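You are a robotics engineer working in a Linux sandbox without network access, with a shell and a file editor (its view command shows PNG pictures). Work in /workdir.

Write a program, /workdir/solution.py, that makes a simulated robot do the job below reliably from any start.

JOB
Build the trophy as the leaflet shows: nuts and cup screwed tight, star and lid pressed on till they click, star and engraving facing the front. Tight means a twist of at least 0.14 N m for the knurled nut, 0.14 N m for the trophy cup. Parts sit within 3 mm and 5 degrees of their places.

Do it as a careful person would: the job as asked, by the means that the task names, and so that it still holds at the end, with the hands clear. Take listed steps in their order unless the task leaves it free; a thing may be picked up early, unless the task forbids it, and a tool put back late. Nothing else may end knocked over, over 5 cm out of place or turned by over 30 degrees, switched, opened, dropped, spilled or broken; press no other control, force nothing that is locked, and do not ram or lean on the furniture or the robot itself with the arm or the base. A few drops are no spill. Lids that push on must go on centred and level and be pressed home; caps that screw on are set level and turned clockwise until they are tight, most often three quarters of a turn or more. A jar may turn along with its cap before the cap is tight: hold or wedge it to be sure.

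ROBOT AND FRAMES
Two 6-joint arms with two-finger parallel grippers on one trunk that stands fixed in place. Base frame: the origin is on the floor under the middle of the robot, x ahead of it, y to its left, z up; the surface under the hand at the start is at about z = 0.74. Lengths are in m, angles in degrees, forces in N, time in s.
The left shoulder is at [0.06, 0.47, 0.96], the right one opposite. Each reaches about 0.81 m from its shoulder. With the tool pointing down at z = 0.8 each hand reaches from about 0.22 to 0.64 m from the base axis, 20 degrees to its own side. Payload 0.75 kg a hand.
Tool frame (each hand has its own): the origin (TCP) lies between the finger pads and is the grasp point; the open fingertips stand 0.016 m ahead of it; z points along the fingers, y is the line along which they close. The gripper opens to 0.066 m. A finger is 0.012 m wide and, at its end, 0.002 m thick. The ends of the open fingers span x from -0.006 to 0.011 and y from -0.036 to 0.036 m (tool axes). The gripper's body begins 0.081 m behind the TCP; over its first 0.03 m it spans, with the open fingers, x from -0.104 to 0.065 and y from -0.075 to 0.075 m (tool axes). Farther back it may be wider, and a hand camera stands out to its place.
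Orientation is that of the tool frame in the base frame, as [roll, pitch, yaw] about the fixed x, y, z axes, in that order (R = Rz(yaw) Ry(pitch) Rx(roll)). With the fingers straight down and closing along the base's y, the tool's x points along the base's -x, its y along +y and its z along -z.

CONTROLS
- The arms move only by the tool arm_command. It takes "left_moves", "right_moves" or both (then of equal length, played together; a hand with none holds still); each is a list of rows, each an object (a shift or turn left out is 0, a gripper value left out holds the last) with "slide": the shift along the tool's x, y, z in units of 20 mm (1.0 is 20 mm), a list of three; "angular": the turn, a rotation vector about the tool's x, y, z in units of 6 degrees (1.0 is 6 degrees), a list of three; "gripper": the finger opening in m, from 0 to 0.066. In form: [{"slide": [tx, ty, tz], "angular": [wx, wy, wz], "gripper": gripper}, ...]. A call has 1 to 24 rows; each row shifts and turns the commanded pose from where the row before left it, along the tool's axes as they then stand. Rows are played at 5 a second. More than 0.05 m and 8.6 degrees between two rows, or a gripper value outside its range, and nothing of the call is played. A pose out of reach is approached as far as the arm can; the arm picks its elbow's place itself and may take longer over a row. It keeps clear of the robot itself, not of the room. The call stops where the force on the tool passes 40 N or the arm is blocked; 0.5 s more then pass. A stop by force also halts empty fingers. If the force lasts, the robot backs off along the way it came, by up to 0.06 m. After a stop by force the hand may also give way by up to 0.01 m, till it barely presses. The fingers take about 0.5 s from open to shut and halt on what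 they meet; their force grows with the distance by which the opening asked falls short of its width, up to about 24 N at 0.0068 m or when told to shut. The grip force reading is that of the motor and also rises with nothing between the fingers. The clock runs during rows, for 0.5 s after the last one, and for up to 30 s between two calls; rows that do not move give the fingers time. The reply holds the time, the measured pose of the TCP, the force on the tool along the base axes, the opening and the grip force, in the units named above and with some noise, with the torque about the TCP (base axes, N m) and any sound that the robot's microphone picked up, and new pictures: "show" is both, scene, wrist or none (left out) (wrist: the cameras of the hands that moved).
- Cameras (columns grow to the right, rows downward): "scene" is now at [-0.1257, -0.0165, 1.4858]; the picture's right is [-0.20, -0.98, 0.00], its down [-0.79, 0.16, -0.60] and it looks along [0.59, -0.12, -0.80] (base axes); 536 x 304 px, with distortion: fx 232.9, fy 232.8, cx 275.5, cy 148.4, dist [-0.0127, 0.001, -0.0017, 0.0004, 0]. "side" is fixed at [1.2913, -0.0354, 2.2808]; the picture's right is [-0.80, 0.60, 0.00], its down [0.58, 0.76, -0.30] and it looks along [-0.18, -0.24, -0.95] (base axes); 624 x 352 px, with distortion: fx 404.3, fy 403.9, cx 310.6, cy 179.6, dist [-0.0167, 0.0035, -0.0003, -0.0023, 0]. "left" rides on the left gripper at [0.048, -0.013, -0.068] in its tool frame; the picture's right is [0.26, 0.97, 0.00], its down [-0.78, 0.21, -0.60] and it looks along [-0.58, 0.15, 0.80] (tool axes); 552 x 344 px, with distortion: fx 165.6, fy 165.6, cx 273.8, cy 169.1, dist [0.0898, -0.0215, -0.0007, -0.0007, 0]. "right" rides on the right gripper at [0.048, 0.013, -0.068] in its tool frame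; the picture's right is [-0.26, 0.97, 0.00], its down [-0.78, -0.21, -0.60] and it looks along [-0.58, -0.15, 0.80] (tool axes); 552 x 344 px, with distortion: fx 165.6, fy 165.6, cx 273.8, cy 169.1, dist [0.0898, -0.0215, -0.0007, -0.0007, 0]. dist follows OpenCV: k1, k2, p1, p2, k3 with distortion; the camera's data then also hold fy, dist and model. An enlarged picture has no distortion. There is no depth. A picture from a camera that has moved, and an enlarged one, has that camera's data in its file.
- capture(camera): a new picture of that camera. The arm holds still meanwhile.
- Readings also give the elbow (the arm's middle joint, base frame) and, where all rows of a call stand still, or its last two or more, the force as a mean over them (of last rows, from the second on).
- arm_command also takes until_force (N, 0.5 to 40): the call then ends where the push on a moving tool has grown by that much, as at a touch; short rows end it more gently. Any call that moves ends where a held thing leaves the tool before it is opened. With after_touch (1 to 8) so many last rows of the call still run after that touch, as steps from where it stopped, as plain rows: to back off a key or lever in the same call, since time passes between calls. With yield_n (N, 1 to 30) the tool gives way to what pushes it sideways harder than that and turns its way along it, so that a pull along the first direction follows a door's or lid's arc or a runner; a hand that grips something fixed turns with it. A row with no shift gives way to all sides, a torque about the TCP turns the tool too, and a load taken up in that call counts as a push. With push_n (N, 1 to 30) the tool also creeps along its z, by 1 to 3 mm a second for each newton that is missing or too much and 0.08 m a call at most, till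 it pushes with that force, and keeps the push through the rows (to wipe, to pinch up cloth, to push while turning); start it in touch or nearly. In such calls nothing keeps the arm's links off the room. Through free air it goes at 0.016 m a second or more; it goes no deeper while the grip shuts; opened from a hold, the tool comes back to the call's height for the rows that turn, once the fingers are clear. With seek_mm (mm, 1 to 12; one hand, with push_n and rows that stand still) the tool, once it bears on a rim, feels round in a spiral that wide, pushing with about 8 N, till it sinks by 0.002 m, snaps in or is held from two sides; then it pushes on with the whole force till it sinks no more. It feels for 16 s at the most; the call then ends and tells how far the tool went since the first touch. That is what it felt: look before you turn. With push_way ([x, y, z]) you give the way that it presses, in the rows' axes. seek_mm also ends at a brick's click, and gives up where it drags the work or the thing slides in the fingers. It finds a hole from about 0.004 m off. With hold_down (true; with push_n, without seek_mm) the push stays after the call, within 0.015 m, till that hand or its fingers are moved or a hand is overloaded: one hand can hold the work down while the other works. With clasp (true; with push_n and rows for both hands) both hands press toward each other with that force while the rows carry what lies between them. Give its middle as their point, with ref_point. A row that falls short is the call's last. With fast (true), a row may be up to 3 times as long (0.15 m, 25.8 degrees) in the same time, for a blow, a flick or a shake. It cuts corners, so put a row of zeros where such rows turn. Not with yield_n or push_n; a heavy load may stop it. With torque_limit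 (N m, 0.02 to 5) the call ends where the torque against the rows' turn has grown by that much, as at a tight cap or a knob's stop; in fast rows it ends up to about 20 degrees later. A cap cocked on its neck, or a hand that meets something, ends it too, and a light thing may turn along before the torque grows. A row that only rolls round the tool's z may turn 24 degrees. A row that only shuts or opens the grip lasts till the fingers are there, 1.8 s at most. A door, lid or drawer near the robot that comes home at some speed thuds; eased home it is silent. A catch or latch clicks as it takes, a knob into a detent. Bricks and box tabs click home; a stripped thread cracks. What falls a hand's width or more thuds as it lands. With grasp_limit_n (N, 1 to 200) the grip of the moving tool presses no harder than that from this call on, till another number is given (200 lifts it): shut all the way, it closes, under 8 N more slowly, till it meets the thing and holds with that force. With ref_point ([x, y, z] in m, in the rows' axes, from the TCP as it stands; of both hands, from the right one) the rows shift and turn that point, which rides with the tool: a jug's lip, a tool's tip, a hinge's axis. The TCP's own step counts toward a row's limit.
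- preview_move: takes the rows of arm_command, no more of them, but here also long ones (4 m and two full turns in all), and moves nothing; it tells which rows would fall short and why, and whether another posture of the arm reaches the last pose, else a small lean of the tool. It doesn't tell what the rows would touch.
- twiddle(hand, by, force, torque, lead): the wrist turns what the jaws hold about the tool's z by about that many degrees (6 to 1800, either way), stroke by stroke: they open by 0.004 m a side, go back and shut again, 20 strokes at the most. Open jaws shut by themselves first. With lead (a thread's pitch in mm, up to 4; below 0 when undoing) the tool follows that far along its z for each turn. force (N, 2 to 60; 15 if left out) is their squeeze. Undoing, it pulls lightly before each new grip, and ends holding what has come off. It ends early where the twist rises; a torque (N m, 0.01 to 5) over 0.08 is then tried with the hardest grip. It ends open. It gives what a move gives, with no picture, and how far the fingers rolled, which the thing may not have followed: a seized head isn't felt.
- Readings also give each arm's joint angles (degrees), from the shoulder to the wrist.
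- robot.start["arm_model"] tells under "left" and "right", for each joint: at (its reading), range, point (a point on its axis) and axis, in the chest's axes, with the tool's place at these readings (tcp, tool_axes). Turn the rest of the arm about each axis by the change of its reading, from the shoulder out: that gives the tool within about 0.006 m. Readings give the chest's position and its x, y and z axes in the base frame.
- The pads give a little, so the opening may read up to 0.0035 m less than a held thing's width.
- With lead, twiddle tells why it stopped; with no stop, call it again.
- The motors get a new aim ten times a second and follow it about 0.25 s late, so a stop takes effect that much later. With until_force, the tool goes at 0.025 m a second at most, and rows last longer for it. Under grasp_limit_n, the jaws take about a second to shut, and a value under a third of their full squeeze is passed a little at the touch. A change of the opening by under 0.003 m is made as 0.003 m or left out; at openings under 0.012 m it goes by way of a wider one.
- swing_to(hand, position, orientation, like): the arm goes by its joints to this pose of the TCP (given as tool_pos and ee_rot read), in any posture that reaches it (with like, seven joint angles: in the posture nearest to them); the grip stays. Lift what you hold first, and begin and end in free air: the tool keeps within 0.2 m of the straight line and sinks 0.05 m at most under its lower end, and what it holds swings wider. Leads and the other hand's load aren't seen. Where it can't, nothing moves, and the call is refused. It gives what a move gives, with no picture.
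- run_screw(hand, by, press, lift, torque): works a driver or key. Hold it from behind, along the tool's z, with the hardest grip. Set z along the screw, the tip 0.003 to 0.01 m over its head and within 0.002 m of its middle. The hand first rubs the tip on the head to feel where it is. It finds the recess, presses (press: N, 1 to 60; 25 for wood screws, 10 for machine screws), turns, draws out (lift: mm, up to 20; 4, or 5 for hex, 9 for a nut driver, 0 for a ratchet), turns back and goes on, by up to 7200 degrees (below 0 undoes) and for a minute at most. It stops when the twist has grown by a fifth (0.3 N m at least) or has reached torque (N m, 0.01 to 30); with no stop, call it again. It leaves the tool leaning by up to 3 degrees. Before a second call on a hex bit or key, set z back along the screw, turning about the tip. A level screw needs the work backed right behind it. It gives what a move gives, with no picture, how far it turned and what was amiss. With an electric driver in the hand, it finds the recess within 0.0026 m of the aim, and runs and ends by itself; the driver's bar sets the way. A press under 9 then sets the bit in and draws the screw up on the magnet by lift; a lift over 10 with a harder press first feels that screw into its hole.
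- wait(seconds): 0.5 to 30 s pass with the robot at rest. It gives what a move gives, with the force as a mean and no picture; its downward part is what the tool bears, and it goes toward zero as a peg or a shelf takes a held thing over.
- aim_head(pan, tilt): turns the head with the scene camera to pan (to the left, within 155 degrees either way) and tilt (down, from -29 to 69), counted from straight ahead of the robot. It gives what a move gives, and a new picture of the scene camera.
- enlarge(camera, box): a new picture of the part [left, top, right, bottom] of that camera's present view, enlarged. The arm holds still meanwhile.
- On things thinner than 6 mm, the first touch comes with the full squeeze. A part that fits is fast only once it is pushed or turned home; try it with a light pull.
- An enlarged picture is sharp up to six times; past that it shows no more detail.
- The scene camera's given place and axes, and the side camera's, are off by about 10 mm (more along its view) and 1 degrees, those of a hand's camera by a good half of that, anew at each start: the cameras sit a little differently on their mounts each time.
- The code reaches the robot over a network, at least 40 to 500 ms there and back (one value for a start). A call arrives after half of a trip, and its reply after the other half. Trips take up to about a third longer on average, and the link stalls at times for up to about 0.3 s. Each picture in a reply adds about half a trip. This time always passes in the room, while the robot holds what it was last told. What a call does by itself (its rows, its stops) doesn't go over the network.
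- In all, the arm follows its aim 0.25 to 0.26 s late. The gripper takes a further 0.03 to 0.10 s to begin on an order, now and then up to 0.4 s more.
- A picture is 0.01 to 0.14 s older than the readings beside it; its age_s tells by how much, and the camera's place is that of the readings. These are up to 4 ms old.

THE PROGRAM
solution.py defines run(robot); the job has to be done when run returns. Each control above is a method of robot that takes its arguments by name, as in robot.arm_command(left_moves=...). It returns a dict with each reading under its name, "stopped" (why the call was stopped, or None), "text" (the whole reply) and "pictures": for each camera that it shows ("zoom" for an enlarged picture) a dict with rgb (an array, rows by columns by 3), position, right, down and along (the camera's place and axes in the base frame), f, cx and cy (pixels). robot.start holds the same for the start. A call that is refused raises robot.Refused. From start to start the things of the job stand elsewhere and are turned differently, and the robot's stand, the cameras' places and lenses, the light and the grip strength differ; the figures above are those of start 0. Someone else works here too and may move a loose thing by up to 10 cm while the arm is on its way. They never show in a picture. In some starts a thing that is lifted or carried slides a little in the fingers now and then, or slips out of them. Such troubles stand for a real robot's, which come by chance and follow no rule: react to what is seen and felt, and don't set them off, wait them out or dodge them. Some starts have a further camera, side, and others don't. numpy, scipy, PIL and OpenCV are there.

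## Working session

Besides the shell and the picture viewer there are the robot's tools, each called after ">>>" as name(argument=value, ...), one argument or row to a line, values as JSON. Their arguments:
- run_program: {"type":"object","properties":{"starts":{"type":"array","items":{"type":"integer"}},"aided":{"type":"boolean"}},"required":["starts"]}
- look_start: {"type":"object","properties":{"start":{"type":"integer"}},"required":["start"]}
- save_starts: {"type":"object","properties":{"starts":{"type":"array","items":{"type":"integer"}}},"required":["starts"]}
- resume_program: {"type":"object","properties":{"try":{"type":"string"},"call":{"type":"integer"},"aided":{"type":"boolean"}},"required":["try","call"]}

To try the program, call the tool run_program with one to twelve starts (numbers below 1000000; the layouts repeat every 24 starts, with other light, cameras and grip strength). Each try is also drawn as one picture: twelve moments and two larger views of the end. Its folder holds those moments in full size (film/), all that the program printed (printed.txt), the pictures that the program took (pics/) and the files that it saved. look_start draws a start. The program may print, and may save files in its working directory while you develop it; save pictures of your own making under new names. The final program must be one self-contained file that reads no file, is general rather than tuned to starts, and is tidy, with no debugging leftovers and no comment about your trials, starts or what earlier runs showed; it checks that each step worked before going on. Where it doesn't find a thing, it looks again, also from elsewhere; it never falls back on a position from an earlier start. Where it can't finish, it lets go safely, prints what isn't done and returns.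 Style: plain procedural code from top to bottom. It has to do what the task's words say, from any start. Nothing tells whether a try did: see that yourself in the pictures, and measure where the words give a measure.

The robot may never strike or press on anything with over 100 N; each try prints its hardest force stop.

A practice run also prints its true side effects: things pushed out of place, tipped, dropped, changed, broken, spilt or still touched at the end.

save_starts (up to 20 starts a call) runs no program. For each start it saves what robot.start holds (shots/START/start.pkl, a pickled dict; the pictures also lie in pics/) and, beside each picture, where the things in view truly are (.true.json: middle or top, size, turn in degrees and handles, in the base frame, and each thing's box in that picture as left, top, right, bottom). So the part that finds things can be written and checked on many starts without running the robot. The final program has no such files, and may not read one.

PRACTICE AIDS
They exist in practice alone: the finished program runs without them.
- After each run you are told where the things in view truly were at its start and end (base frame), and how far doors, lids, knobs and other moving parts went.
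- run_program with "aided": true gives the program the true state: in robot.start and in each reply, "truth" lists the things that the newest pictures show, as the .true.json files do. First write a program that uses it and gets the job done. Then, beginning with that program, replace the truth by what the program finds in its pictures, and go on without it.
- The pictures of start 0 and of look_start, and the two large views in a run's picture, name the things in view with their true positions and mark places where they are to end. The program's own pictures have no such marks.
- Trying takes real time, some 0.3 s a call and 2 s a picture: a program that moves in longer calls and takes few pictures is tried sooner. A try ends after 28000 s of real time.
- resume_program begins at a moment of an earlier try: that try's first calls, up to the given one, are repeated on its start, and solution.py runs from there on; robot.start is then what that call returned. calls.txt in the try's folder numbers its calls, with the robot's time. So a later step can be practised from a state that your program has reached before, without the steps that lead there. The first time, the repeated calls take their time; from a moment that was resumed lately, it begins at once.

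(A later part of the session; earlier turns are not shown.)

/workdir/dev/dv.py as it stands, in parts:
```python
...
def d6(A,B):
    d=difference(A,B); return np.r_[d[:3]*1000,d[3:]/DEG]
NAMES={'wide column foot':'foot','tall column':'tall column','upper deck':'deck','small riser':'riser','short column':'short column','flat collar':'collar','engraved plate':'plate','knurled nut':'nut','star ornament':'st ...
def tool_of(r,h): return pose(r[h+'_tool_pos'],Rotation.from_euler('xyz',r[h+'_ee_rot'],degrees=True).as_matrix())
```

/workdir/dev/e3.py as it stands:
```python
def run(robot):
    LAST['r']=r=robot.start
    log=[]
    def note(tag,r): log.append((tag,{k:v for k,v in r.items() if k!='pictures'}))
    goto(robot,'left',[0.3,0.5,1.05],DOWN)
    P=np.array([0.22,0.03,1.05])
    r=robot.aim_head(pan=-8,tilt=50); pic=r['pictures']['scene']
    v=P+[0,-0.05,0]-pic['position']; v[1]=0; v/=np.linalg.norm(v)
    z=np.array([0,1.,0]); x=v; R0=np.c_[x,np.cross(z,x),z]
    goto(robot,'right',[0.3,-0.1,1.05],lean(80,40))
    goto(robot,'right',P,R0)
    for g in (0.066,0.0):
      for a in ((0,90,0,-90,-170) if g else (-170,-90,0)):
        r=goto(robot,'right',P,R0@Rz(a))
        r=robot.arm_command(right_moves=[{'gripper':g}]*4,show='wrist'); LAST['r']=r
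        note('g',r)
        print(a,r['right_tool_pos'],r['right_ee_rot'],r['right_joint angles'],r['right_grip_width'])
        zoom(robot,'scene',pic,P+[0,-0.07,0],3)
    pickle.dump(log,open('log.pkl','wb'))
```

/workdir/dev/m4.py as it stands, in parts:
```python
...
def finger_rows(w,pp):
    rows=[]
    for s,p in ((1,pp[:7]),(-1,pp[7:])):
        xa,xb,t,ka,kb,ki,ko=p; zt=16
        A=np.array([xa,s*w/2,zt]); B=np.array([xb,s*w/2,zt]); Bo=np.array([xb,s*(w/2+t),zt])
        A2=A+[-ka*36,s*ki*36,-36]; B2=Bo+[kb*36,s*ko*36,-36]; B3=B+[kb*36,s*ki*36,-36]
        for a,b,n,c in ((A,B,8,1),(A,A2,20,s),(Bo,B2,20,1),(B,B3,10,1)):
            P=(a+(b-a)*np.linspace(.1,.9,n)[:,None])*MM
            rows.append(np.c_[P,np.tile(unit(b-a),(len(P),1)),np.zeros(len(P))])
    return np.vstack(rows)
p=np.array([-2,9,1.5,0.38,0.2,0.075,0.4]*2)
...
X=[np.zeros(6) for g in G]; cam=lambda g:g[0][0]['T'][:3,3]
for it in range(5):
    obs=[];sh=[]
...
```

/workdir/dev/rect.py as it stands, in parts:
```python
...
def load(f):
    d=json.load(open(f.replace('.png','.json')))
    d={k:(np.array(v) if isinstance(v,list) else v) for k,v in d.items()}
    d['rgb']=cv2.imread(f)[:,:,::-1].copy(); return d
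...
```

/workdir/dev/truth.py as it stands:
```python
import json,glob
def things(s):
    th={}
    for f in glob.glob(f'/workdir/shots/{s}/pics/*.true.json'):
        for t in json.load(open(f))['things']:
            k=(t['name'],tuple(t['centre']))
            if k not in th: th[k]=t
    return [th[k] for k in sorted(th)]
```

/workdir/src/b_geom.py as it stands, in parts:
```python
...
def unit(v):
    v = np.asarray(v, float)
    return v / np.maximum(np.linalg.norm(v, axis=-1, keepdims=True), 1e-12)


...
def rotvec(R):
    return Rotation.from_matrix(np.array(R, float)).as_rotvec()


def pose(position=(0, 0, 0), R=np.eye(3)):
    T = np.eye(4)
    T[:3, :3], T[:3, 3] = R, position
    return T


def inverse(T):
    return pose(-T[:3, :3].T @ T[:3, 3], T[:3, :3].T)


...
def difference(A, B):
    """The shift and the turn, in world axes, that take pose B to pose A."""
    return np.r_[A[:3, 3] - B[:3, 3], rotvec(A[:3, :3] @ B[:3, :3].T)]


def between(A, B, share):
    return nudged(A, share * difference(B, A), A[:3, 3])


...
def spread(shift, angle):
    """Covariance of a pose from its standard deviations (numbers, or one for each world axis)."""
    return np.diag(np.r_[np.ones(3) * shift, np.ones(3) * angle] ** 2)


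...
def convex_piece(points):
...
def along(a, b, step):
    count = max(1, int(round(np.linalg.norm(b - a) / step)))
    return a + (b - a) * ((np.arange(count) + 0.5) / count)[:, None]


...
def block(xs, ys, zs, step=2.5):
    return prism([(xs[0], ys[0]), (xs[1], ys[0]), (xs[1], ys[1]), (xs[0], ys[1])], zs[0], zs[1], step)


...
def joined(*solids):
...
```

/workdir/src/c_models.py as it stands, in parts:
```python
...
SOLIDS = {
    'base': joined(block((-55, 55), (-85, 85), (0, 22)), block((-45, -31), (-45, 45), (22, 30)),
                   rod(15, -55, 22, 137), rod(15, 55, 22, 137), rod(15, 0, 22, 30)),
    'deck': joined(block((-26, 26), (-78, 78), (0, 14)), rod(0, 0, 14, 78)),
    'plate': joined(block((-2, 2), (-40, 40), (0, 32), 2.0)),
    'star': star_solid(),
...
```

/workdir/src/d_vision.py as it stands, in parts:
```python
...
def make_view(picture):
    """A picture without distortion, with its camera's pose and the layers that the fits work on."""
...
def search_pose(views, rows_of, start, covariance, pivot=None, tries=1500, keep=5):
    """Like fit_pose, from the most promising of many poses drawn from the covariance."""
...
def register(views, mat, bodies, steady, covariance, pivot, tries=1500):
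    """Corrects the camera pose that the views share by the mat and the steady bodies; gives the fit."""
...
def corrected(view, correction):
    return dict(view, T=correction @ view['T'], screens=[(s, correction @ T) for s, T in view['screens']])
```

View /tmp/m.png

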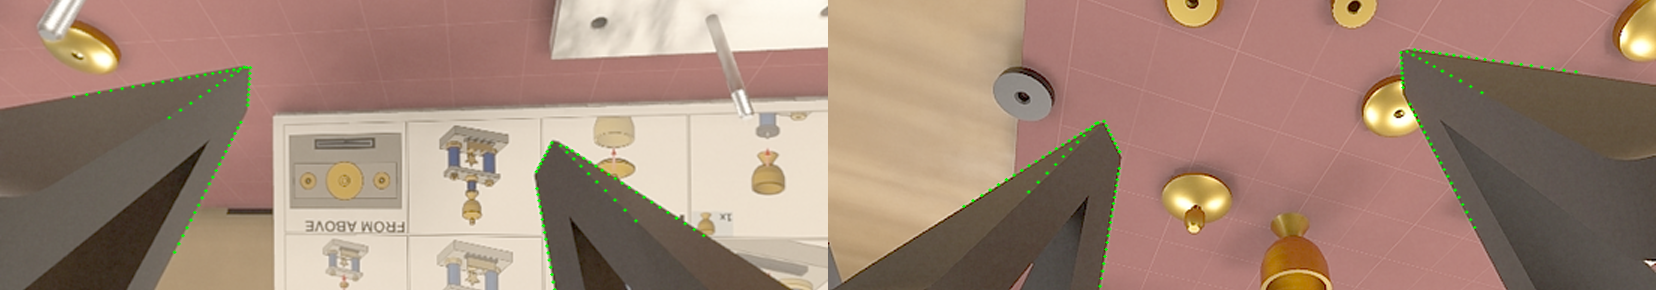

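```bash
cd /workdir; sed -e 's/((1,pp\[:7\]),(-1,pp\[7:\]))/((1,pp[:7]),(-1,pp[:7]))/' -e 's/^p=np.array.*/p=np.array([-1.9,8.7,0.5,0.325,0.18,0.077,0.46]*2)/' -e 's/^print((XX.*//' -e 's/range(5)/range(3)/' dev/m4.py > /tmp/m4s.py; cp /tmp/m4s.py dev/m4s.py; python3 dev/m4s.py | cut -c1-60,100-220
cat >> src/c_models.py <<'EOF'
def hull_solid(*clouds):
    pieces = [convex_piece(np.array(c, float) * MM) for c in clouds]
    return joined({'pieces': pieces, 'edges': np.zeros((0, 13)), 'skin': np.vstack([p['corners'] for p in pieces])})


def slab(section, half):
    return [(x, y, z) for x, z in section for y in (-half, half)]


def finger_solid(side):
    """One finger in the tool's frame, with the inner face of its tip on the plane y = 0."""
    sections = ((16, -2, 9, 0, 2), (-36, -19, 19, 4, 25), (-50, -27, 27, 5, 28), (-59, -27, 27, 5.5, 28),
                (-76, -19, 19, 5.5, 28))
    rings = [[(x, side * y, z) for x in (x0, x1) for y in (y0, y1)] for z, x0, x1, y0, y1 in sections]
    return hull_solid(rings[0] + rings[1], rings[1] + rings[2] + rings[3] + rings[4])


def hand_body(side):
    """Rail, drive, wrist, the housing on the back and the hand camera, which sits off to one side."""
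    camera = [(x, side * 14 + y, z) for x, z in ((39, -80), (52, -66), (65, -80), (52, -94)) for y in (-14, 14)]
    return hull_solid(slab([(-23, -75), (21, -75), (21, -106), (-23, -106)], 76),
                      slab([(-39, -83), (31, -98), (31, -106), (28, -200), (-28, -200), (-39, -132)], 30),
                      slab([(-114, -115), (-103, -91), (-60, -109), (-38, -110), (-38, -132), (-73, -135)], 25),
                      camera, slab([(20, -80), (45, -78), (45, -90), (20, -92)], 20))


FINGERS = {side: finger_solid(side) for side in (1, -1)}
SIDE = {'left': 1, 'right': -1}
HAND_BODY = {hand: hand_body(-side) for hand, side in SIDE.items()}
OPEN = 0.066


def fingers_at(tool, opening):
    return [(FINGERS[side], tool @ pose([0, side * opening / 2, 0])) for side in (1, -1)]


def finger_rows(opening):
    """The straight edges of the fingertips that the hand camera sees, in the tool's frame."""
    lines = np.array([[(-1.9, 0, 16), (8.7, 0, 16)], [(-1.9, 0, 16), (-13.6, 2.8, -20)],
                      [(8.7, 0, 16), (15.2, 16.6, -20)]]) * MM
    rows = []
    for side in (1, -1):
        for a, b in (lines + [0, opening / 2, 0]) * [1, side, 1]:
            rows += [np.r_[p, unit(b - a), 0] for p in along(a, b, MM)[1:-1]]
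    return np.array(rows)


EOF
cat > src/e_arm.py <<'EOF'
# ---------------------------------------------------------------- the arm's geometry
# Joints are counted so that both arms are alike: swing, shoulder, elbow, forearm roll, wrist, tool roll.

def arm_geometry(start, hand):
    model = start['arm_model'][hand]
    points, used = np.array(model['point']), [0, 1, 3, 4, 5, 6]
    signs = np.array([-1, 1, 1, -1, 1, -1]) if hand == 'left' else np.ones(6)
    upper = points[3] - points[1]
    return {'hand': hand, 'shoulder': points[1] + np.array(start['chest position']), 'signs': signs,
            'upper': np.linalg.norm(upper), 'fore': np.linalg.norm(points[5] - points[3]),
            'tool': np.linalg.norm(np.array(model['tcp']) - points[5]),
            'crook': np.arcsin(upper[:2] @ unit(points[5, :2] - points[1, :2]) / np.linalg.norm(upper))
            - model['at'][1] * DEG,
            'limits': np.sort(np.array(model['range'])[used] * signs[:, None] * DEG, axis=1)}


def spin(axis, angles):
    c, s, R = np.cos(angles), np.sin(angles), np.zeros(np.shape(angles) + (3, 3))
    i, j = (axis + 1) % 3, (axis + 2) % 3
    R[..., axis, axis], R[..., i, i], R[..., j, j], R[..., i, j], R[..., j, i] = 1, c, c, -s, s
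    return R


def forward(arm, q):
    """The tool's pose at these joint angles, and a point on each joint's axis with the axis."""
    swung = spin(2, q[0])
    elbow = arm['shoulder'] + swung @ spin(1, q[1] + arm['crook']) @ UP * arm['upper']
    forearm = swung @ spin(1, q[1] + q[2]) @ spin(2, q[3])
    wrist = elbow + forearm[:, 2] * arm['fore']
    R = forearm @ spin(1, q[4]) @ spin(2, q[5])
    points = np.array([arm['shoulder'], arm['shoulder'], elbow, wrist, wrist, wrist])
    axes = np.array([UP, swung[:, 1], swung[:, 1], forearm[:, 2], forearm[:, 1], R[:, 2]])
    return pose(wrist + R[:, 2] * arm['tool'], R), points, axes


def solve_joints(arm, tools, flipped=False):
    """Joint angles for tool poses, elbow up, and by how much each wrist lies inside the arm's full stretch."""
    R = tools[..., :3, :3]
    wrist = tools[..., :3, 3] - R[..., :, 2] * arm['tool'] - arm['shoulder']
    swing, out = np.arctan2(wrist[..., 1], wrist[..., 0]), np.hypot(wrist[..., 0], wrist[..., 1])
    a, b, c = arm['upper'], arm['fore'], np.linalg.norm(wrist, axis=-1)
    bend = np.arccos(np.clip((c * c - a * a - b * b) / (2 * a * b), -1, 1))
    upper = np.arctan2(out, wrist[..., 2]) - np.arctan2(b * np.sin(bend), a + b * np.cos(bend))
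    rest = np.swapaxes(spin(2, swing) @ spin(1, upper + bend), -1, -2) @ R
    way = -1 if flipped else 1
    joints = [swing, upper - arm['crook'], bend + arm['crook'], np.arctan2(way * rest[..., 1, 2], way * rest[..., 0, 2]),
              way * np.arccos(rest[..., 2, 2].clip(-1, 1)), np.arctan2(way * rest[..., 2, 1], -way * rest[..., 2, 0])]
    return np.stack(joints, -1), a + b - c


def read_tool(reading, hand):
    angles = np.array(reading[hand + '_ee_rot'], float)
    return pose(reading[hand + '_tool_pos'], Rotation.from_euler('xyz', angles, degrees=True).as_matrix())


def read_joints(arm, reading):
    return np.array(reading[arm['hand'] + '_joint angles'])[[0, 1, 3, 4, 5, 6]] * arm['signs'] * DEG


EOF
cat > dev/m5.py <<'EOF'
from dv import *
from truth import things
res={}
for run,s in (('008_start2',2),('008_start9',9)):
    D=pickle.load(open(f'runs/{run}/log.pkl','rb'))
    th={NAMES.get(t['name']):t for t in things(s)}
    b=np.array(th['base']['centre']); mat=pose([b[0]+.145,b[1],MAT_Z])
    bodies=[(SOLIDS[NAMES[t['name']]],pose([*t['centre'][:2],t['foot_top_z'][0]])) for t in things(s) if t['tilt']==0 and t['name'] in NAMES]
    deck=[x for x in bodies if x[0] is SOLIDS['deck']]
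    for h in ('left','right'):
        arm=arm_geometry(D['start'],h); V=[(r,make_view(z)) for hh,r,pic,z in D['views'] if hh==h]
        loc=[corrected(v,inverse(read_tool(r,h))) for r,v in V[:5]]
        f=search_pose(loc,lambda v,T:finger_rows(OPEN),np.eye(4),spread(.005,.5*DEG),loc[0]['T'][:3,3]); M=f['T']
        print(run,h,'mount',d6(M,np.eye(4)),f['share'].round(2),{k:np.round(v,4) for k,v in arm.items() if k in('upper','fore','tool','crook')})
        out=[]
        for r,v in V:
            T=read_tool(r,h); q=read_joints(arm,r)
            v=corrected(v,T@inverse(M)@inverse(T)); v['screens']=fingers_at(T,OPEN)
            t=time.time()
            f=register([v],mat,bodies,deck,spread(.007,2.5*DEG),T[:3,3],4000)
            TT=f['correction']@T; qq=solve_joints(arm,TT,q[4]<0)[0]
            print('  q',(q/DEG).round(0),'fk',abs(d6(forward(arm,q)[0],T)).max().round(1),'err',d6(TT,T).round(1),'dq',((qq-q)/DEG).round(1),f['share'].round(2),f['count'],round(time.time()-t,1))
            out.append((r,T,TT,f))
        res[(s,h)]=(arm,out)
pickle.dump(res,open('/tmp/kin.pkl','wb'))
EOF
python3 dev/m5.py
```

```text
[-1.976, 8.49, -0.542, 0.335, 0.183, 0.081, 0.479, -1.9, 8.7.33 mean [-0.    0.43  1.17 -0.84  0.24  1.47] sd [4.44 3.02 5.08 5.57 2.53 8.  ]
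[-2.076, 8.521, -0.828, 0.335, 0.179, 0.083, 0.494, -1.9, 8.0.33 mean [ 0.    0.54  1.18 -1.08  0.24  2.01] sd [4.67 2.96 5.5  4.53 2.24 6.28]
[-1.999, 8.629, -0.984, 0.333, 0.177, 0.082, 0.497, -1.9, 8..34 mean [ 0.01  0.46  1.   -0.85  0.2   1.71] sd [4.75 3.03 5.67 4.41 2.1  5.86]
008_start2 left mount [-5.79 -0.23  3.84 -0.29 -0.65  0.07] 0.72 {'upper': np.float64(0.3058), 'fore': np.float64(0.3), 'tool': np.float64(0.1998), 'crook': np.float64(0.1959)}
  q [-39.  30.  75.  11.  51. -24.] fk 1.1 err [ 3.3  6.7 -3.   2.4  1.  -1. ] dq [ 0.6  1.  -1.8  0.3  2.6  2.2] 0.7 557 0.4
  q [-32.  39.  52.   1.  86. -17.] fk 0.6 err [ 1.3  5.9  0.5  1.9  1.6 -1.4] dq [ 0.4  1.8 -3.4  0.7  3.8  1.8] 0.89 397 0.4
  q [-28.   7. 108.  13.  38. -23.] fk 0.4 err [ 2.9  5.3 -3.8  2.3  1.5 -1. ] dq [ 0.5  1.2 -1.6  0.1  2.5  2.3] 0.74 566 0.4
  q [-24.  22.  81.   7.  55. -19.] fk 0.4 err [ 0.8  4.  -2.9  2.1  1.6 -1.1] dq [ 0.2  1.3 -2.   0.7  2.8  1.6] 0.72 556 0.4
  q [-34.  49.  37. -11.  77.  34.] fk 0.2 err [ 2.1  6.9 -2.8  1.6  1.1 -1.8] dq [ 0.6  2.5 -4.6  0.1  4.3  1.6] 0.68 246 0.3
  q [-37.  30.  74.  24.  54. -49.] fk 0.3 err [ 3.1  6.6 -2.7  2.7  1.1 -0.4] dq [ 0.4  1.3 -1.9  0.5  2.6  1.9] 0.7 593 0.4
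  q [-20.  23.  84.   1.  69. -24.] fk 0.2 err [ 0.7  2.6  0.1  1.8  2.2 -1.5] dq [-0.   1.6 -2.7  1.   3.6  1.2] 0.92 356 0.3
  q [-50.  28.  72.  -4.  58.  13.] fk 0.3 err [ 3.6  8.2 -3.   2.1  0.6 -1.7] dq [ 0.9  0.6 -1.  -0.   2.6  2.5] 0.81 241 0.3
  q [-30.   6. 111. -14.  36.  25.] fk 0.3 err [ 1.1  4.3 -4.5  1.4  1.3 -2.1] dq [ 0.9  1.  -1.1 -0.6  2.4  3.2] 0.8 560 0.4
  q [-37.  13. 100.  11.  35. -20.] fk 0.4 err [ 3.6  6.4 -4.4  2.5  1.  -1. ] dq [ 0.7  1.  -1.2 -0.2  2.3  2.5] 0.7 595 0.4
  q [-28.  14. 102.  -9.  35.  17.] fk 0.5 err [ 1.1  3.9 -4.7  1.7  1.4 -1.9] dq [ 0.7  1.2 -1.4 -0.3  2.5  2.6] 0.74 557 0.4
  q [-22.   3. 123. -34.  32.  58.] fk 0.2 err [ 0.   0.5 -3.6  0.4  1.3 -2.8] dq [ 0.9  1.3 -1.3 -0.6  2.9  3.1] 0.82 483 0.4
  q [-26.  12.  93.  -2.  68.  16.] fk 0.5 err [ 1.1  5.4 -0.7  1.5  1.8 -1.7] dq [ 0.6  1.2 -1.8  0.4  2.8  2. ] 0.9 507 0.3
  q [-17.  21.  87. -14.  46.  28.] fk 0.3 err [ 0.1  1.4 -4.4  1.3  1.4 -2. ] dq [ 0.2  1.3 -1.7  0.4  2.6  1.6] 0.7 618 0.4
008_start2 right mount [-6.48  2.93  6.59  0.59 -0.21  1.66] 0.71 {'upper': np.float64(0.3058), 'fore': np.float64(0.3), 'tool': np.float64(0.1997), 'crook': np.float64(0.1958)}
  q [ 36.  16.  93.   4.  64. -29.] fk 0.4 err [-5.8  0.5  9.1  2.3 -1.  -2.2] dq [ 0.  -2.7  2.5  1.1 -2.2  1.8] 0.73 157 0.2
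  q [ 33.  12. 101.  -0.  62.   7.] fk 0.2 err [-6.7  3.8  8.7  1.9 -1.4 -2.1] dq [ 0.7 -2.5  1.9  0.6 -1.6  2.6] 0.81 198 0.3
  q [ 34.  39.  55.  20.  64. -45.] fk 0.1 err [-4.3 -4.8  9.8  2.6 -0.5 -2.3] dq [-0.4 -3.8  5.8  1.9 -4.2  0.3] 0.74 653 0.4
  q [16. 24. 81.  3. 56. -7.] fk 0.2 err [-6.4  1.2  9.3  2.  -1.8 -2.1] dq [ 0.  -2.9  3.4  0.9 -2.9  1.9] 0.78 244 0.3
  q [45. 22. 86.  2. 51. -8.] fk 0.2 err [-7.3 -0.4  9.5  2.6 -0.6 -2.1] dq [ 0.4 -2.8  3.1  0.6 -2.7  2.4] 0.79 564 0.4
  q [ 20.  28.  70.   5.  66. -19.] fk 0.4 err [-5.9  0.6  9.5  2.1 -1.6 -2. ] dq [ 0.  -3.1  3.7  1.  -3.1  1.6] 0.76 290 0.3
  q [ 41.  43.  52.  12.  60. -28.] fk 0.4 err [-5.5 -2.9  9.6  2.6 -0.4 -2.1] dq [-0.1 -3.8  5.8  1.4 -4.4  1.1] 0.74 649 0.4
  q [36. 48. 37. -1. 93. 29.] fk 0.5 err [-4.2  5.3  9.   1.9 -1.1 -1.5] dq [ 0.5 -2.7  3.4  0.7 -2.7  2. ] 0.85 166 0.3
  q [ 23.   9. 108.   1.  50.  -3.] fk 0.5 err [-6.6  2.1  9.   1.9 -1.6 -2.3] dq [ 0.5 -2.8  2.3  0.4 -1.9  2.7] 0.76 206 0.3
  q [32. 34. 65. -3. 70. 16.] fk 0.3 err [-5.9  4.   9.   2.1 -1.3 -1.8] dq [ 0.4 -2.6  3.   0.7 -2.5  2.3] 0.75 252 0.3
  q [ 30.  20.  93.  24.  47. -50.] fk 0.6 err [-4.5 -5.2  9.4  2.1 -0.8 -2.8] dq [-0.3 -2.9  3.3  1.7 -2.7  0.8] 0.78 586 0.4
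  q [50. 26. 77. -6. 64. 27.] fk 0.4 err [-8.1  3.6  8.5  2.3 -0.6 -1.7] dq [ 0.8 -2.1  2.   0.4 -1.9  2.8] 0.69 210 0.3
  q [22. 20. 87.  1. 71. -5.] fk 0.2 err [-5.2  3.2  8.8  1.8 -1.7 -2. ] dq [ 0.2 -2.6  2.3  0.9 -2.   2. ] 0.82 188 0.3
  q [19. 31. 66.  2. 62. -4.] fk 0.6 err [-6.6  1.4  9.3  2.1 -1.6 -1.9] dq [ 0.1 -3.   3.8  0.8 -3.1  2. ] 0.82 268 0.3
008_start9 left mount [-0.55  4.07  2.55 -0.29 -0.13  0.63] 0.83 {'upper': np.float64(0.3058), 'fore': np.float64(0.3001), 'tool': np.float64(0.1998), 'crook': np.float64(0.196)}
  q [ -7.  15. 105. -32.  36.  55.] fk 0.2 err [-0.7 -2.4 -2.2  2.5 -1.5 -4.1] dq [-0.5  0.2  0.   0.8 -0.3  3.9] 0.72 596 0.4
  q [-14.  33.  66.  -9.  54.  20.] fk 0.3 err [-0.8 -1.5 -1.9  2.9 -1.3 -3.7] dq [-0.6 -0.1  0.5  1.6 -0.6  3.1] 0.62 508 0.3
  q [-37.  28.  76.   8.  63. -30.] fk 0.2 err [ 1.   0.8 -0.   2.5 -0.8 -4. ] dq [-0.4  0.2 -0.3  1.7  0.3  3.3] 0.77 419 0.4
  q [-30.  18.  94.  -9.  48.  24.] fk 0.4 err [ 0.3  0.1 -1.5  1.9 -1.6 -4.2] dq [-0.4  0.1  0.1  1.2 -0.2  3.6] 0.79 332 0.3
  q [-23.  11. 102. -22.  46.  49.] fk 0.5 err [-0.7 -0.4 -2.5  1.7 -1.9 -4.2] dq [-0.3  0.1  0.2  0.8 -0.4  4.1] 0.81 331 0.3
  q [-40.  40.  55.  -7.  54.  14.] fk 0.2 err [ 0.3 -0.1 -1.9  2.2 -2.4 -3.5] dq [-0.3  0.1  0.1  1.2 -0.2  3.7] 0.82 265 0.3
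  q [-26.  26.  80.  10.  62. -38.] fk 0.3 err [ 1.4  0.7 -0.2  2.7 -0.1 -4. ] dq [-0.5  0.5 -0.7  1.9  0.6  3.1] 0.77 566 0.4
  q [-10.  11.  99.  -9.  45.  19.] fk 0.3 err [ 0.1 -1.2 -1.3  2.9 -0.8 -4. ] dq [-0.7  0.1 -0.1  1.7 -0.   3.2] 0.78 555 0.4
  q [-27.  18.  95.  27.  46. -57.] fk 0.1 err [ 1.7 -0.6  0.9  3.6  0.1 -3.5] dq [-0.6  0.5 -0.6  2.1  0.9  3. ] 0.75 518 0.4
  q [-29.  24.  85.  12.  46. -27.] fk 0.4 err [ 1.2 -0.3 -0.3  3.1 -0.8 -3.8] dq [-0.5  0.4 -0.6  1.9  0.5  3. ] 0.73 544 0.4
  q [-33.  43.  55.   1.  51.  -2.] fk 0.3 err [ 0.3 -0.6 -1.4  2.9 -1.7 -3.5] dq [-0.4  0.2 -0.   1.6 -0.1  3.2] 0.6 262 0.3
  q [-22.  25.  86. -24.  42.  42.] fk 0.5 err [-0.8 -1.5 -2.8  2.2 -2.  -3.9] dq [-0.4  0.2  0.   0.9 -0.3  4. ] 0.69 346 0.4
  q [-12.   9. 107. -19.  35.  32.] fk 0.2 err [-0.5 -1.7 -1.9  2.8 -1.3 -3.9] dq [-0.6  0.2  0.   1.4 -0.2  3.4] 0.73 587 0.4
  q [-21.  35.  61. -11.  55.  24.] fk 0.3 err [-0.4 -1.  -2.2  2.6 -1.7 -3.6] dq [-0.4 -0.   0.3  1.4 -0.5  3.5] 0.53 326 0.4
008_start9 right mount [-5.19  3.    7.66  0.05 -0.34  0.04] 0.81 {'upper': np.float64(0.3059), 'fore': np.float64(0.3), 'tool': np.float64(0.1997), 'crook': np.float64(0.1958)}
  q [ 23.  18.  86.   0.  72. -11.] fk 0.5 err [ 0.   2.3  0.5 -0.9 -2.1  0.7] dq [ 1.  -0.8  1.2 -1.8 -2.   0.8] 0.94 182 0.3
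  q [ 18.  39.  54.   3.  75. -15.] fk 0.3 err [-0.4  2.5  0.5 -1.  -2.1  0.3] dq [ 0.9 -1.3  2.5 -1.8 -2.9  0.6] 0.91 227 0.3
  q [34. 20. 87. -4. 68. 36.] fk 0.6 err [ 0.2  3.9  0.8 -0.9 -2.3  0.8] dq [ 1.2 -0.4  0.8 -2.3 -1.7  1.3] 0.89 187 0.3
  q [ 43.  35.  59.   6.  63. -16.] fk 0.6 err [-1.6  3.9  0.6 -0.1 -2.2  0.3] dq [ 1.  -0.7  1.6 -1.8 -2.4  0.7] 0.86 594 0.4
  q [ 20.  29.  78.  15.  52. -35.] fk 0.4 err [-1.   2.5 -0.3 -0.8 -2.   0.4] dq [ 0.9 -0.9  1.7 -1.4 -2.6  0.3] 0.74 276 0.3
  q [ 38.  35.  59.   1.  76. -10.] fk 0.7 err [-0.5  3.8  0.  -0.3 -2.3  0.4] dq [ 1.  -0.8  1.7 -1.8 -2.5  0.7] 0.87 248 0.4
  q [ 25.  33.  67.   6.  72. -31.] fk 0.2 err [-0.7  2.4 -0.2 -0.6 -2.1  0.4] dq [ 0.8 -1.1  2.  -1.5 -2.7  0.4] 0.94 202 0.3
  q [26. 18. 87. -0. 74. 16.] fk 0.3 err [ 0.1  3.   0.2 -1.  -2.2  0.7] dq [ 1.2 -0.7  1.2 -2.  -2.1  1.1] 0.92 177 0.3
  q [ 50.  35.  62. -13.  52.  23.] fk 0.6 err [-2.8  5.8  1.6 -0.  -2.4  0.7] dq [ 1.1 -0.4  1.2 -2.8 -2.2  1.5] 0.8 446 0.4
  q [ 33.  34.  72. -13.  45.  25.] fk 0.4 err [-1.9  5.7  2.  -0.6 -2.3  0.9] dq [ 1.1 -0.6  1.5 -3.1 -2.3  1.9] 0.87 266 0.3
  q [ 17.  25.  82.  13.  50. -28.] fk 0.7 err [-1.   2.5  0.6 -1.  -2.1  0.4] dq [ 0.9 -0.8  1.7 -1.7 -2.6  0.6] 0.81 285 0.3
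  q [ 28.  41.  48.  14.  70. -37.] fk 0.5 err [-1.1  2.6 -0.5 -0.5 -2.   0. ] dq [ 0.8 -1.3  2.7 -1.4 -2.9  0. ] 0.83 522 0.4
  q [39. 41. 56. -2. 74. 10.] fk 0.7 err [-0.8  4.1  0.3 -0.4 -2.4  0.5] dq [ 1.1 -0.8  1.7 -2.1 -2.4  1. ] 0.89 168 0.3
  q [ 29.  29.  82. -21.  42.  38.] fk 0.6 err [-1.3  6.5  2.  -0.8 -2.2  1.1] dq [ 1.1 -0.4  1.2 -3.3 -1.9  2.2] 0.84 231 0.4
```

```bash
cd /workdir; cat > dev/m6.py <<'EOF'
from dv import *
res=pickle.load(open('/tmp/kin.pkl','rb'))
def basis(arm,T,q):
    _,pts,ax=forward(arm,q); p=T[:3,3]
    J=np.r_[np.cross(ax,p-pts).T,ax.T]
    # gravity torque (N m), rough masses
    el,wr=pts[2],pts[3]; ms=[(0.8,(pts[1]+el)/2,2),(0.9,(el+wr)/2,3),(1.0,wr+0.09*T[:3,2],6)]
    tau=np.array([sum(m*9.8*np.cross(c-pts[j],-UP)@ax[j] for m,c,n in ms if j<n) for j in range(6)])
    R=T[:3,:3]; Z=np.zeros((3,3))
    B={'off':(J,[2*DEG]*6),'tool':(np.block([[R,Z],[Z,R]]),[.001]*3+[.6*DEG]*3),
       'grav':((J*tau)[:,[1,2,4]],[.2*DEG,.4*DEG,1*DEG]),
       'base':(np.array([np.r_[e,0,0,0] for e in np.eye(3)]+[np.r_[np.cross(e,p-arm['shoulder']),e] for e in np.eye(3)]).T,[.01]*3+[.3*DEG]*3),
       'len':(np.array([np.r_[unit(el-pts[1]),0,0,0],np.r_[unit(wr-el),0,0,0]]).T,[.002]*2),
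       'gain':(J*(q-np.array([0,.4,1.4,0,.9,0])),[.01]*6)}
    return B
for use in (['off'],['off','tool'],['off','tool','base'],['off','tool','grav'],['off','tool','base','grav'],['off','tool','base','grav','len','gain']):
    print(use)
    for key,(arm,out) in res.items():
        A=[];y=[]
        for r,T,TT,f in out:
            q=solve_joints(arm,T)[0]; B=basis(arm,T,q)
            A.append(np.hstack([B[k][0]*B[k][1] for k in use])); y.append(difference(TT,T))
        A=np.array(A);y=np.array(y); w=1/np.array([.0004]*3+[.15*DEG]*3); loo=[]
        for i in range(len(y)):
            m=np.arange(len(y))!=i; a=(A[m]*w[:,None]).reshape(-1,A.shape[2]); b=(y[m]*w).ravel()
            x=np.linalg.solve(a.T@a+np.eye(a.shape[1]),a.T@b); loo.append(y[i]-A[i]@x)
        loo=np.array(loo)*np.r_[[1000]*3,[1/DEG]*3]
        print('  ',key,'rms',np.sqrt((loo**2).mean(0)),'max',abs(loo).max(0).round(1), x.round(1) if len(use)==4 else '')
EOF
python3 dev/m6.py
```

```text
['off']
   (2, 'left') rms [0.94 1.8  1.45 0.25 0.22 0.11] max [2.3 3.4 2.7 0.7 0.4 0.2] 
   (2, 'right') rms [1.34 3.08 2.49 0.22 0.25 0.09] max [2.1 6.5 4.4 0.5 0.4 0.2] 
   (9, 'left') rms [0.42 0.69 0.21 0.3  0.22 0.12] max [0.8 1.1 0.5 0.6 0.4 0.4] 
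   (9, 'right') rms [0.67 0.9  0.87 0.28 0.28 0.22] max [1.5 1.8 1.6 0.5 0.4 0.5] 
['off', 'tool']
   (2, 'left') rms [0.96 1.93 1.5  0.33 0.17 0.07] max [2.6 3.3 2.6 0.8 0.4 0.2] 
   (2, 'right') rms [0.42 0.88 0.67 0.13 0.07 0.06] max [0.9 1.8 1.5 0.2 0.2 0.2] 
   (9, 'left') rms [0.39 0.48 0.36 0.1  0.1  0.04] max [0.8 1.  0.7 0.2 0.2 0.1] 
   (9, 'right') rms [0.33 0.52 0.34 0.07 0.08 0.04] max [0.6 0.8 0.7 0.1 0.2 0.1] 
['off', 'tool', 'base']
   (2, 'left') rms [0.32 0.39 0.29 0.1  0.11 0.06] max [0.6 0.9 0.7 0.3 0.3 0.1] 
   (2, 'right') rms [0.3  0.51 0.17 0.04 0.03 0.02] max [0.7 1.2 0.4 0.1 0.1 0. ] 
   (9, 'left') rms [0.32 0.28 0.32 0.05 0.09 0.03] max [0.8 0.6 0.6 0.1 0.2 0.1] 
   (9, 'right') rms [0.17 0.17 0.2  0.03 0.04 0.03] max [0.4 0.3 0.5 0.  0.1 0.1] 
['off', 'tool', 'grav']
   (2, 'left') rms [0.88 1.89 0.63 0.31 0.18 0.09] max [2.6 3.5 1.4 0.7 0.4 0.1] 
   (2, 'right') rms [0.46 0.98 0.38 0.1  0.11 0.04] max [0.9 1.9 1.2 0.2 0.2 0.1] 
   (9, 'left') rms [0.41 0.49 0.34 0.09 0.08 0.03] max [0.8 1.  0.6 0.1 0.2 0.1] 
   (9, 'right') rms [0.3  0.52 0.25 0.06 0.09 0.05] max [0.6 0.9 0.5 0.1 0.2 0.1] 
['off', 'tool', 'base', 'grav']
   (2, 'left') rms [0.33 0.39 0.26 0.1  0.1  0.07] max [0.6 0.9 0.5 0.3 0.2 0.1] [-0.1 -0.2  0.1  0.3  1.4  0.6  1.8 -0.2 -1.4 -0.2 -0.6  0.2  1.2  0.1 -0.2 -0.   0.8 -0.   0.1 -0.1 -0.2]
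   (2, 'right') rms [0.23 0.55 0.2  0.06 0.07 0.04] max [0.5 1.4 0.5 0.1 0.1 0.1] [-0.2 -0.1  0.   0.7 -1.1  0.5  3.5  3.5 -4.4  0.6 -0.8  0.1 -0.5 -0.1  0.5  0.1 -0.2 -0.  -0.   0.3  0.5]
   (9, 'left') rms [0.31 0.25 0.32 0.06 0.09 0.03] max [0.8 0.5 0.6 0.1 0.2 0.1] [-0.2 -0.2 -0.3  0.6  0.4  1.7 -0.1 -0.3 -0.4 -0.6 -0.8  0.5  0.3 -0.1 -0.1  0.3  0.8 -0.   0.   0.3 -0.4]
   (9, 'right') rms [0.16 0.17 0.22 0.03 0.04 0.03] max [0.4 0.3 0.5 0.1 0.1 0.1] [ 0.2  0.  -0.1 -0.7 -0.5  0.   0.5  0.5 -0.5  0.3 -0.9  0.  -0.4  0.2 -0.  -0.5 -0.1  0.   0.   0.  -0.1]
['off', 'tool', 'base', 'grav', 'len', 'gain']
   (2, 'left') rms [0.33 0.36 0.25 0.1  0.1  0.08] max [0.6 0.8 0.4 0.3 0.3 0.1] 
   (2, 'right') rms [0.26 0.41 0.2  0.1  0.09 0.05] max [0.5 1.2 0.5 0.2 0.2 0.1] 
   (9, 'left') rms [0.31 0.24 0.34 0.06 0.08 0.05] max [0.8 0.5 0.6 0.1 0.2 0.1] 
   (9, 'right') rms [0.17 0.17 0.21 0.02 0.04 0.03] max [0.4 0.3 0.5 0.  0.1 0.1] 
```

```bash
cd /workdir
cat > dev/e5.py <<'EOF'
import pickle
np.set_printoptions(precision=2, suppress=True, linewidth=170)
def lean_pose(P,az,th):
    return pose(P,spin(2,az*DEG)@spin(1,-th*DEG)@np.diag([-1.,1,-1]))
def run(robot):
    S={'r':robot.start}; arms={h:arm_geometry(robot.start,h) for h in SIDE}; cmd={h:read_tool(robot.start,h) for h in SIDE}
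    out={'start':{k:v for k,v in robot.start.items() if k!='pictures'},'views':[],'fing':[],'dith':[]}
    def play(h,poses,**kw):
        rows=[]
        for T in poses:
            d=inverse(cmd[h])@T; cmd[h]=T
            rows.append({'slide':list(d[:3,3]/0.02),'angular':list(rotvec(d[:3,:3])/DEG/6)})
        while rows:
            S['r']=robot.arm_command(**{h+'_moves':rows[:24]},**(kw if len(rows)<=24 else {})); rows=rows[24:]
            if S['r']['stopped']: print(S['r']['stopped'])
        return S['r']
    def line(h,T):
        d=difference(T,cmd[h]); n=int(max(np.linalg.norm(d[:3])/0.03,np.linalg.norm(d[3:])/DEG/8))+1
        return [between(cmd[h],T,(i+1)/n) for i in range(n)]
    def dither(h,T,amp,hold,n):
        q=solve_joints(arms[h],T)[0]; o=[]
        for i in range(n):
            o+=[forward(arms[h],q+amp*(1-i/n)*(-1)**i)[0]]*hold
        return o+[T]
    rng=np.random.default_rng(1)
    play('left',line('left',lean_pose([0.28,0.52,1.05],0,0)))
    h='right'
    for T in (lean_pose([0.55,-0.1,0.97],35,30),lean_pose([0.42,-0.3,0.88],25,5)):
        play(h,line(h,T)); q=solve_joints(arms[h],T)[0]
        for name,amp,hold,n in (('plain',0,1,0),('a.5',.5,1,16),('a1',1,1,16),('a.5h2',.5,2,10),('a1h2',1,2,10)):
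            E=[]
            for k in range(4):
                sg=rng.choice([-1,1],6) if k%2==0 else -sg
                A=forward(arms[h],q+sg*1.5*DEG)[0]
                r=play(h,line(h,A)+[A]*2+[between(A,T,x) for x in (.33,.66,1)]) if not n else (play(h,line(h,A)+[A]*2+[between(A,T,x) for x in (.33,.66,1)]),play(h,dither(h,T,amp*DEG*np.array([1,-1,1.5,1,1,1]),hold,n)))[1]
                dq=(read_joints(arms[h],r)-q)/DEG
                print(name,sg,'dq',dq.round(1),'d',(difference(read_tool(r,h),T)[:3]*1000).round(1),r[h+'_ft_force'])
    b=np.array([0.51,-0.015])
    for h,s in (('right',-1),('left',1)):
        for i in range(12):
            while 1:
                P=np.array([rng.uniform(b[0]-0.13,b[0]+0.05),b[1]+s*rng.uniform(0.0,0.2),rng.uniform(0.94,0.97)])
                d=b-P[:2]; az=np.degrees(np.arctan2(d[1],d[0]))+rng.uniform(-25,25); T=lean_pose(P,az,rng.uniform(-25,20))
                q,sp=solve_joints(arms[h],T)
                if sp>0.008 and abs(az)<110 and abs(q[5])<2.6 and abs(q[3])<2 and q[4]<2: break
            play(h,line(h,T)); r=play(h,[T]*2)
            z=robot.enlarge(camera=h,box=[122,20,430,212])['pictures']['zoom']
            out['views'].append((h,{k:v for k,v in r.items() if k!='pictures'},None,z))
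        play(h,line(h,lean_pose([0.5,b[1]+s*0.2,0.95],-s*30,-5)))
        for g in (0.066,0.05,0.035,0.02):
            r=robot.arm_command(**{h+'_moves':[{'gripper':g}]*5})
            z=robot.enlarge(camera=h,box=[174,115,378,242])['pictures']['zoom']
            out['fing'].append((h,{k:v for k,v in r.items() if k!='pictures'},None,z)); print(g,r[h+'_grip_width'])
        play(h,line(h,lean_pose([0.28,s*0.52,1.05],0,0)))
    pickle.dump(out,open('log.pkl','wb'))
EOF
cat src/*.py dev/e5.py > solution.py
```

```text
(no output)
```

>>> run_program(
  starts=[11],
  aided=true,
)

```text
start 11: the program ran to its end; ended at 329 s after 167 calls; force stops 0; side effects: none; picture: runs/009_start11/film.png
truly, at the start (base frame, m): wide column foot middle [0.318, 0.087, 0.746], turned 115.0 degrees; tall column middle [0.41, 0.166, 0.787], turned 126.0 degrees; wide column foot middle [0.611, 0.036, 0.758], turned -91.0 degrees; tall column middle [0.372, -0.269, 0.775], turned 107.0 degrees; upper deck middle [0.64, 0.275, 0.799], turned -90.0 degrees; small riser middle [0.455, -0.398, 0.759], turned 133.0 degrees; short column middle [0.361, -0.099, 0.756], turned -17.0 degrees; flat collar middle [0.556, -0.412, 0.756], turned -115.0 degrees; engraved plate middle [0.545, 0.285, 0.768], turned -90.0 degrees; knurled nut middle [0.45, 0.235, 0.758], turned -90.0 degrees; knurled nut middle [0.431, -0.284, 0.758], turned 80.0 degrees; star ornament middle [0.638, 0.119, 0.761], turned 171.0 degrees; trophy cup middle [0.656, -0.229, 0.776], turned -123.0 degrees; trophy lid middle [0.645, -0.325, 0.771], turned -90.0 degrees; trophy base middle [0.51, -0.015, 0.821], turned -90.0 degrees; red job board middle [0.655, -0.015, 0.75], turned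 -90.0 degrees
truly, at the end (base frame, m): wide column foot middle [0.318, 0.087, 0.746], turned 115.0 degrees; tall column middle [0.41, 0.166, 0.787], turned 126.0 degrees; wide column foot middle [0.611, 0.036, 0.758], turned -91.0 degrees; tall column middle [0.372, -0.269, 0.775], turned 107.0 degrees; upper deck middle [0.64, 0.275, 0.799], turned -90.0 degrees; small riser middle [0.455, -0.398, 0.759], turned 133.0 degrees; short column middle [0.361, -0.099, 0.756], turned -17.0 degrees; flat collar middle [0.556, -0.412, 0.756], turned -115.0 degrees; engraved plate middle [0.545, 0.285, 0.768], turned -90.0 degrees; knurled nut middle [0.45, 0.235, 0.758], turned -90.0 degrees; knurled nut middle [0.431, -0.284, 0.758], turned 80.0 degrees; star ornament middle [0.638, 0.119, 0.761], turned 171.0 degrees; trophy cup middle [0.656, -0.229, 0.776], turned -123.0 degrees; trophy lid middle [0.645, -0.325, 0.771], turned -90.0 degrees
  1  1  1 -1] dq [-0.3  1.1 -0.   0.5  0.4 -0.5] d [ -0.4  -1.1 -13.1] [-7.4, -5.3, -6.0]
a1h2 [ 1  1 -1  1 -1  1] dq [-0.2  1.1 -0.4  0.3  0.4 -0.1] d [ 1.  -0.7 -9.6] [3.2, 1.9, -1.5]
a1h2 [-1 -1  1 -1  1 -1] dq [-0.2  0.8 -0.1  0.2  0.3 -0.1] d [ 0.2 -0.7 -8.1] [1.4, 1.4, -0.4]
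a1h2 [ 1 -1  1 -1 -1  1] dq [-0.1  0.6 -0.1  0.3  0.1 -0. ] d [ 0.   0.2 -6.6] [-2.8, -2.7, -1.8]
a1h2 [-1  1 -1  1  1 -1] dq [-0.3  1.  -0.1  0.5  0.3 -0.3] d [  0.3  -1.1 -10.7] [-1.6, -1.1, -3.4]
plain [-1  1 -1 -1 -1  1] dq [-0.5  1.5 -0.4  0.6 -0.1 -0.5] d [ 0.8 -1.2 -8.9] [11.7, 4.8, -5.1]
plain [ 1 -1  1  1  1 -1] dq [-0.1 -0.1  0.3  0.9  0.6 -0.9] d [-4.9  0.1 -0.8] [-9.5, -3.1, 0.5]
plain [-1  1 -1  1  1  1] dq [-0.5  1.  -0.5  0.9  0.4 -0.7] d [ 0.4 -0.4 -5.1] [10.7, 3.9, -0.1]
plain [ 1 -1  1 -1 -1 -1] dq [-0.   0.1  0.4  0.5 -0.1 -0.7] d [-2.7  0.3 -2.2] [-8.9, -3.8, -3.1]
a.5 [-1 -1  1  1  1 -1] dq [-0.2 -0.   0.1  0.7  0.2 -0.8] d [-1.4  0.  -0.2] [-4.3, -1.9, 0.6]
a.5 [ 1  1 -1 -1 -1  1] dq [-0.3  0.9 -0.1  0.9  0.3 -0.8] d [-1.5 -0.2 -5.9] [3.5, 1.6, -2.6]
a.5 [-1 -1 -1  1  1  1] dq [-0.2  0.2 -0.1  0.8  0.3 -0.6] d [-1.1  0.8 -1.2] [-2.9, -0.3, -1.5]
a.5 [ 1  1  1 -1 -1 -1] dq [-0.2  0.9  0.   0.8  0.3 -0.7] d [-2.3 -0.1 -6.2] [3.9, 1.0, -4.0]
a1 [-1  1  1 -1 -1  1] dq [-0.2  0.9 -0.2  0.8  0.4 -0.6] d [-1.9  0.3 -5.3] [4.4, 1.8, -2.6]
a1 [ 1 -1 -1  1  1 -1] dq [-0.  -0.  -0.1  0.6  0.4 -0.3] d [-1.4  1.   0.5] [-7.0, -3.2, -0.9]
a1 [1 1 1 1 1 1] dq [-0.3  0.5 -0.1  0.7  0.2 -0.8] d [-0.7  0.  -3. ] [0.0, 0.3, -2.8]
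a1 [-1 -1 -1 -1 -1 -1] dq [-0.4  0.1  0.   0.8  0.1 -1. ] d [-0.1 -0.4 -0.3] [-5.4, -3.0, -1.0]
a.5h2 [-1 -1  1  1 -1  1] dq [-0.3  0.1 -0.1  0.7  0.2 -0.8] d [-0.2 -0.3  0. ] [-4.5, -2.1, 0.6]
a.5h2 [ 1  1 -1 -1  1 -1] dq [-0.1  0.9 -0.2  0.8  0.3 -0.5] d [-1.6  0.7 -5.6] [4.2, 1.7, -2.7]
a.5h2 [ 1  1  1 -1  1  1] dq [-0.1  0.9 -0.2  0.5  0.3 -0.3] d [-1.2  0.  -4.7] [8.0, 1.9, -1.6]
a.5h2 [-1 -1 -1  1 -1 -1] dq [-0.1  0.3 -0.5  0.5  0.4 -0.2] d [0.9 1.3 0.4] [2.7, 0.0, 0.9]
a1h2 [-1 -1 -1 -1 -1  1] dq [-0.2  0.4 -0.5  0.6  0.5 -0.5] d [ 0.4  0.8 -0.6] [-4.4, -1.6, -1.0]
a1h2 [ 1  1  1  1  1 -1] dq [-0.2  0.5  0.   0.5  0.3 -0.6] d [-1.8 -0.6 -3.6] [-5.1, -2.3, -3.4]
a1h2 [ 1  1  1  1 -1 -1] dq [-0.   0.9 -0.3  0.3  0.3 -0.4] d [-1.2  0.7 -5. ] [-1.9, -1.9, -3.2]
a1h2 [-1 -1 -1 -1  1  1] dq [-0.2  0.4 -0.3  0.7  0.4 -0.6] d [-0.3  0.6 -1.5] [-3.9, -2.5, -2.1]
0.066 0.0659
0.05 0.05
0.035 0.0351
0.02 0.02
0.066 0.0659
0.05 0.05
0.035 0.0351
0.02 0.02
```

```bash
cd /workdir; head -c 2300 runs/009_start11/printed.txt
```

```text
plain [-1  1  1  1 -1 -1] dq [-0.2  1.2  0.4  0.7  0.1 -0.3] d [ -1.3  -1.1 -16.2] [-1.3, -2.7, -6.0]
plain [ 1 -1 -1 -1  1  1] dq [ 0.2  0.6 -0.   0.  -0.3  0.3] d [-1.1  3.1 -6.9] [11.4, 8.3, 3.1]
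plain [ 1  1 -1 -1  1 -1] dq [ 0.1  1.3 -0.7  0.1  0.5 -0.3] d [ -0.2   2.3 -10.1] [12.3, 10.8, 3.1]
plain [-1 -1  1  1 -1  1] dq [-0.5  0.8  0.7  0.9 -0.5 -0.4] d [  0.2  -2.4 -12.9] [-7.3, -5.8, -5.9]
a.5 [-1  1 -1 -1  1  1] dq [-0.1  1.  -0.   0.5  0.2 -0.1] d [ -1.2   0.6 -12. ] [0.2, 0.7, -2.4]
a.5 [ 1 -1  1  1 -1 -1] dq [-0.1  0.6  0.1  0.1  0.3  0.1] d [-0.6 -0.7 -7.5] [-9.1, -6.8, -3.9]
a.5 [-1 -1  1  1  1  1] dq [-0.1  0.5 -0.1  0.4  0.2 -0.1] d [-0.3  0.  -6. ] [5.1, 3.3, 1.5]
a.5 [ 1  1 -1 -1 -1 -1] dq [-0.2  1.  -0.4  0.4  0.4 -0.2] d [ 0.5  0.  -8.6] [0.0, -0.1, -1.6]
a1 [ 1 -1 -1  1 -1 -1] dq [-0.3  0.7  0.2  0.6  0.2 -0.4] d [-0.5 -1.2 -9.3] [-9.7, -7.6, -4.8]
a1 [-1  1  1 -1  1  1] dq [-0.2  1.  -0.5  0.4  0.6 -0. ] d [ 0.3 -0.1 -8.5] [-1.5, -0.5, -1.4]
a1 [-1 -1  1 -1 -1 -1] dq [-0.1  0.8 -0.   0.4 -0.2 -0.1] d [ 0.3  0.9 -9.1] [11.5, 9.0, 3.8]
a1 [ 1  1 -1  1  1  1] dq [-0.2  1.  -0.2  0.3  0.2 -0.3] d [ 0.5 -0.5 -9.9] [11.5, 8.2, 3.6]
a.5h2 [ 1 -1  1 -1 -1  1] dq [-0.2  0.7 -0.3  0.4  0.5 -0.1] d [-0.3 -0.1 -6.2] [-0.8, 0.2, -1.3]
a.5h2 [-1  1 -1  1  1 -1] dq [-0.3  0.9  0.1  0.3  0.  -0. ] d [  0.7  -1.6 -11.3] [6.6, 3.8, 0.8]
a.5h2 [-1 -1 -1 -1 -1  1] dq [-0.2  0.5 -0.2  0.4  0.3 -0.2] d [ 0.5 -0.9 -5.2] [-6.4, -5.0, -3.2]
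a.5h2 [ 1  1  1  1  1 -1] dq [-0.3  1.1 -0.   0.5  0.4 -0.5] d [ -0.4  -1.1 -13.1] [-7.4, -5.3, -6.0]
a1h2 [ 1  1 -1  1 -1  1] dq [-0.2  1.1 -0.4  0.3  0.4 -0.1] d [ 1.  -0.7 -9.6] [3.2, 1.9, -1.5]
a1h2 [-1 -1  1 -1  1 -1] dq [-0.2  0.8 -0.1  0.2  0.3 -0.1] d [ 0.2 -0.7 -8.1] [1.4, 1.4, -0.4]
a1h2 [ 1 -1  1 -1 -1  1] dq [-0.1  0.6 -0.1  0.3  0.1 -0. ] d [ 0.   0.2 -6.6] [-2.8, -2.7, -1.8]
a1h2 [-1  1 -1  1  1 -1] dq [-0.3  1.  -0.1  0.5  0.3 -0.3] d [  0.3  -1.1 -10.7] [-1.6, -1.1, -3.4]
plain [-1  1 -1 -1 -1  1] dq [-0.5  1.5 -0.4  0.6 -0.1 -0.5] d [ 0.8 -1.2 -8.9] [11.7, 4.8, -5.1]
plain [ 1 -1  1  1  1 -1] dq [-0.1 -0.1  0.3  0.9  0.6 -0.9] d [-4.9  0.1 -0.8] [-9.5, -3.1, 0.5]
plain [-1  1 -1  1  1  1] dq [-0.5  1.  -0.5  0.9  0.4 -0.7] d [ 0.4 -0.4 -5.1] [10.7, 3.9, -0.1]
plain [ 1 -1  1 -1 -1 -1] dq [-0.   0.1  0.4  0.5 
```

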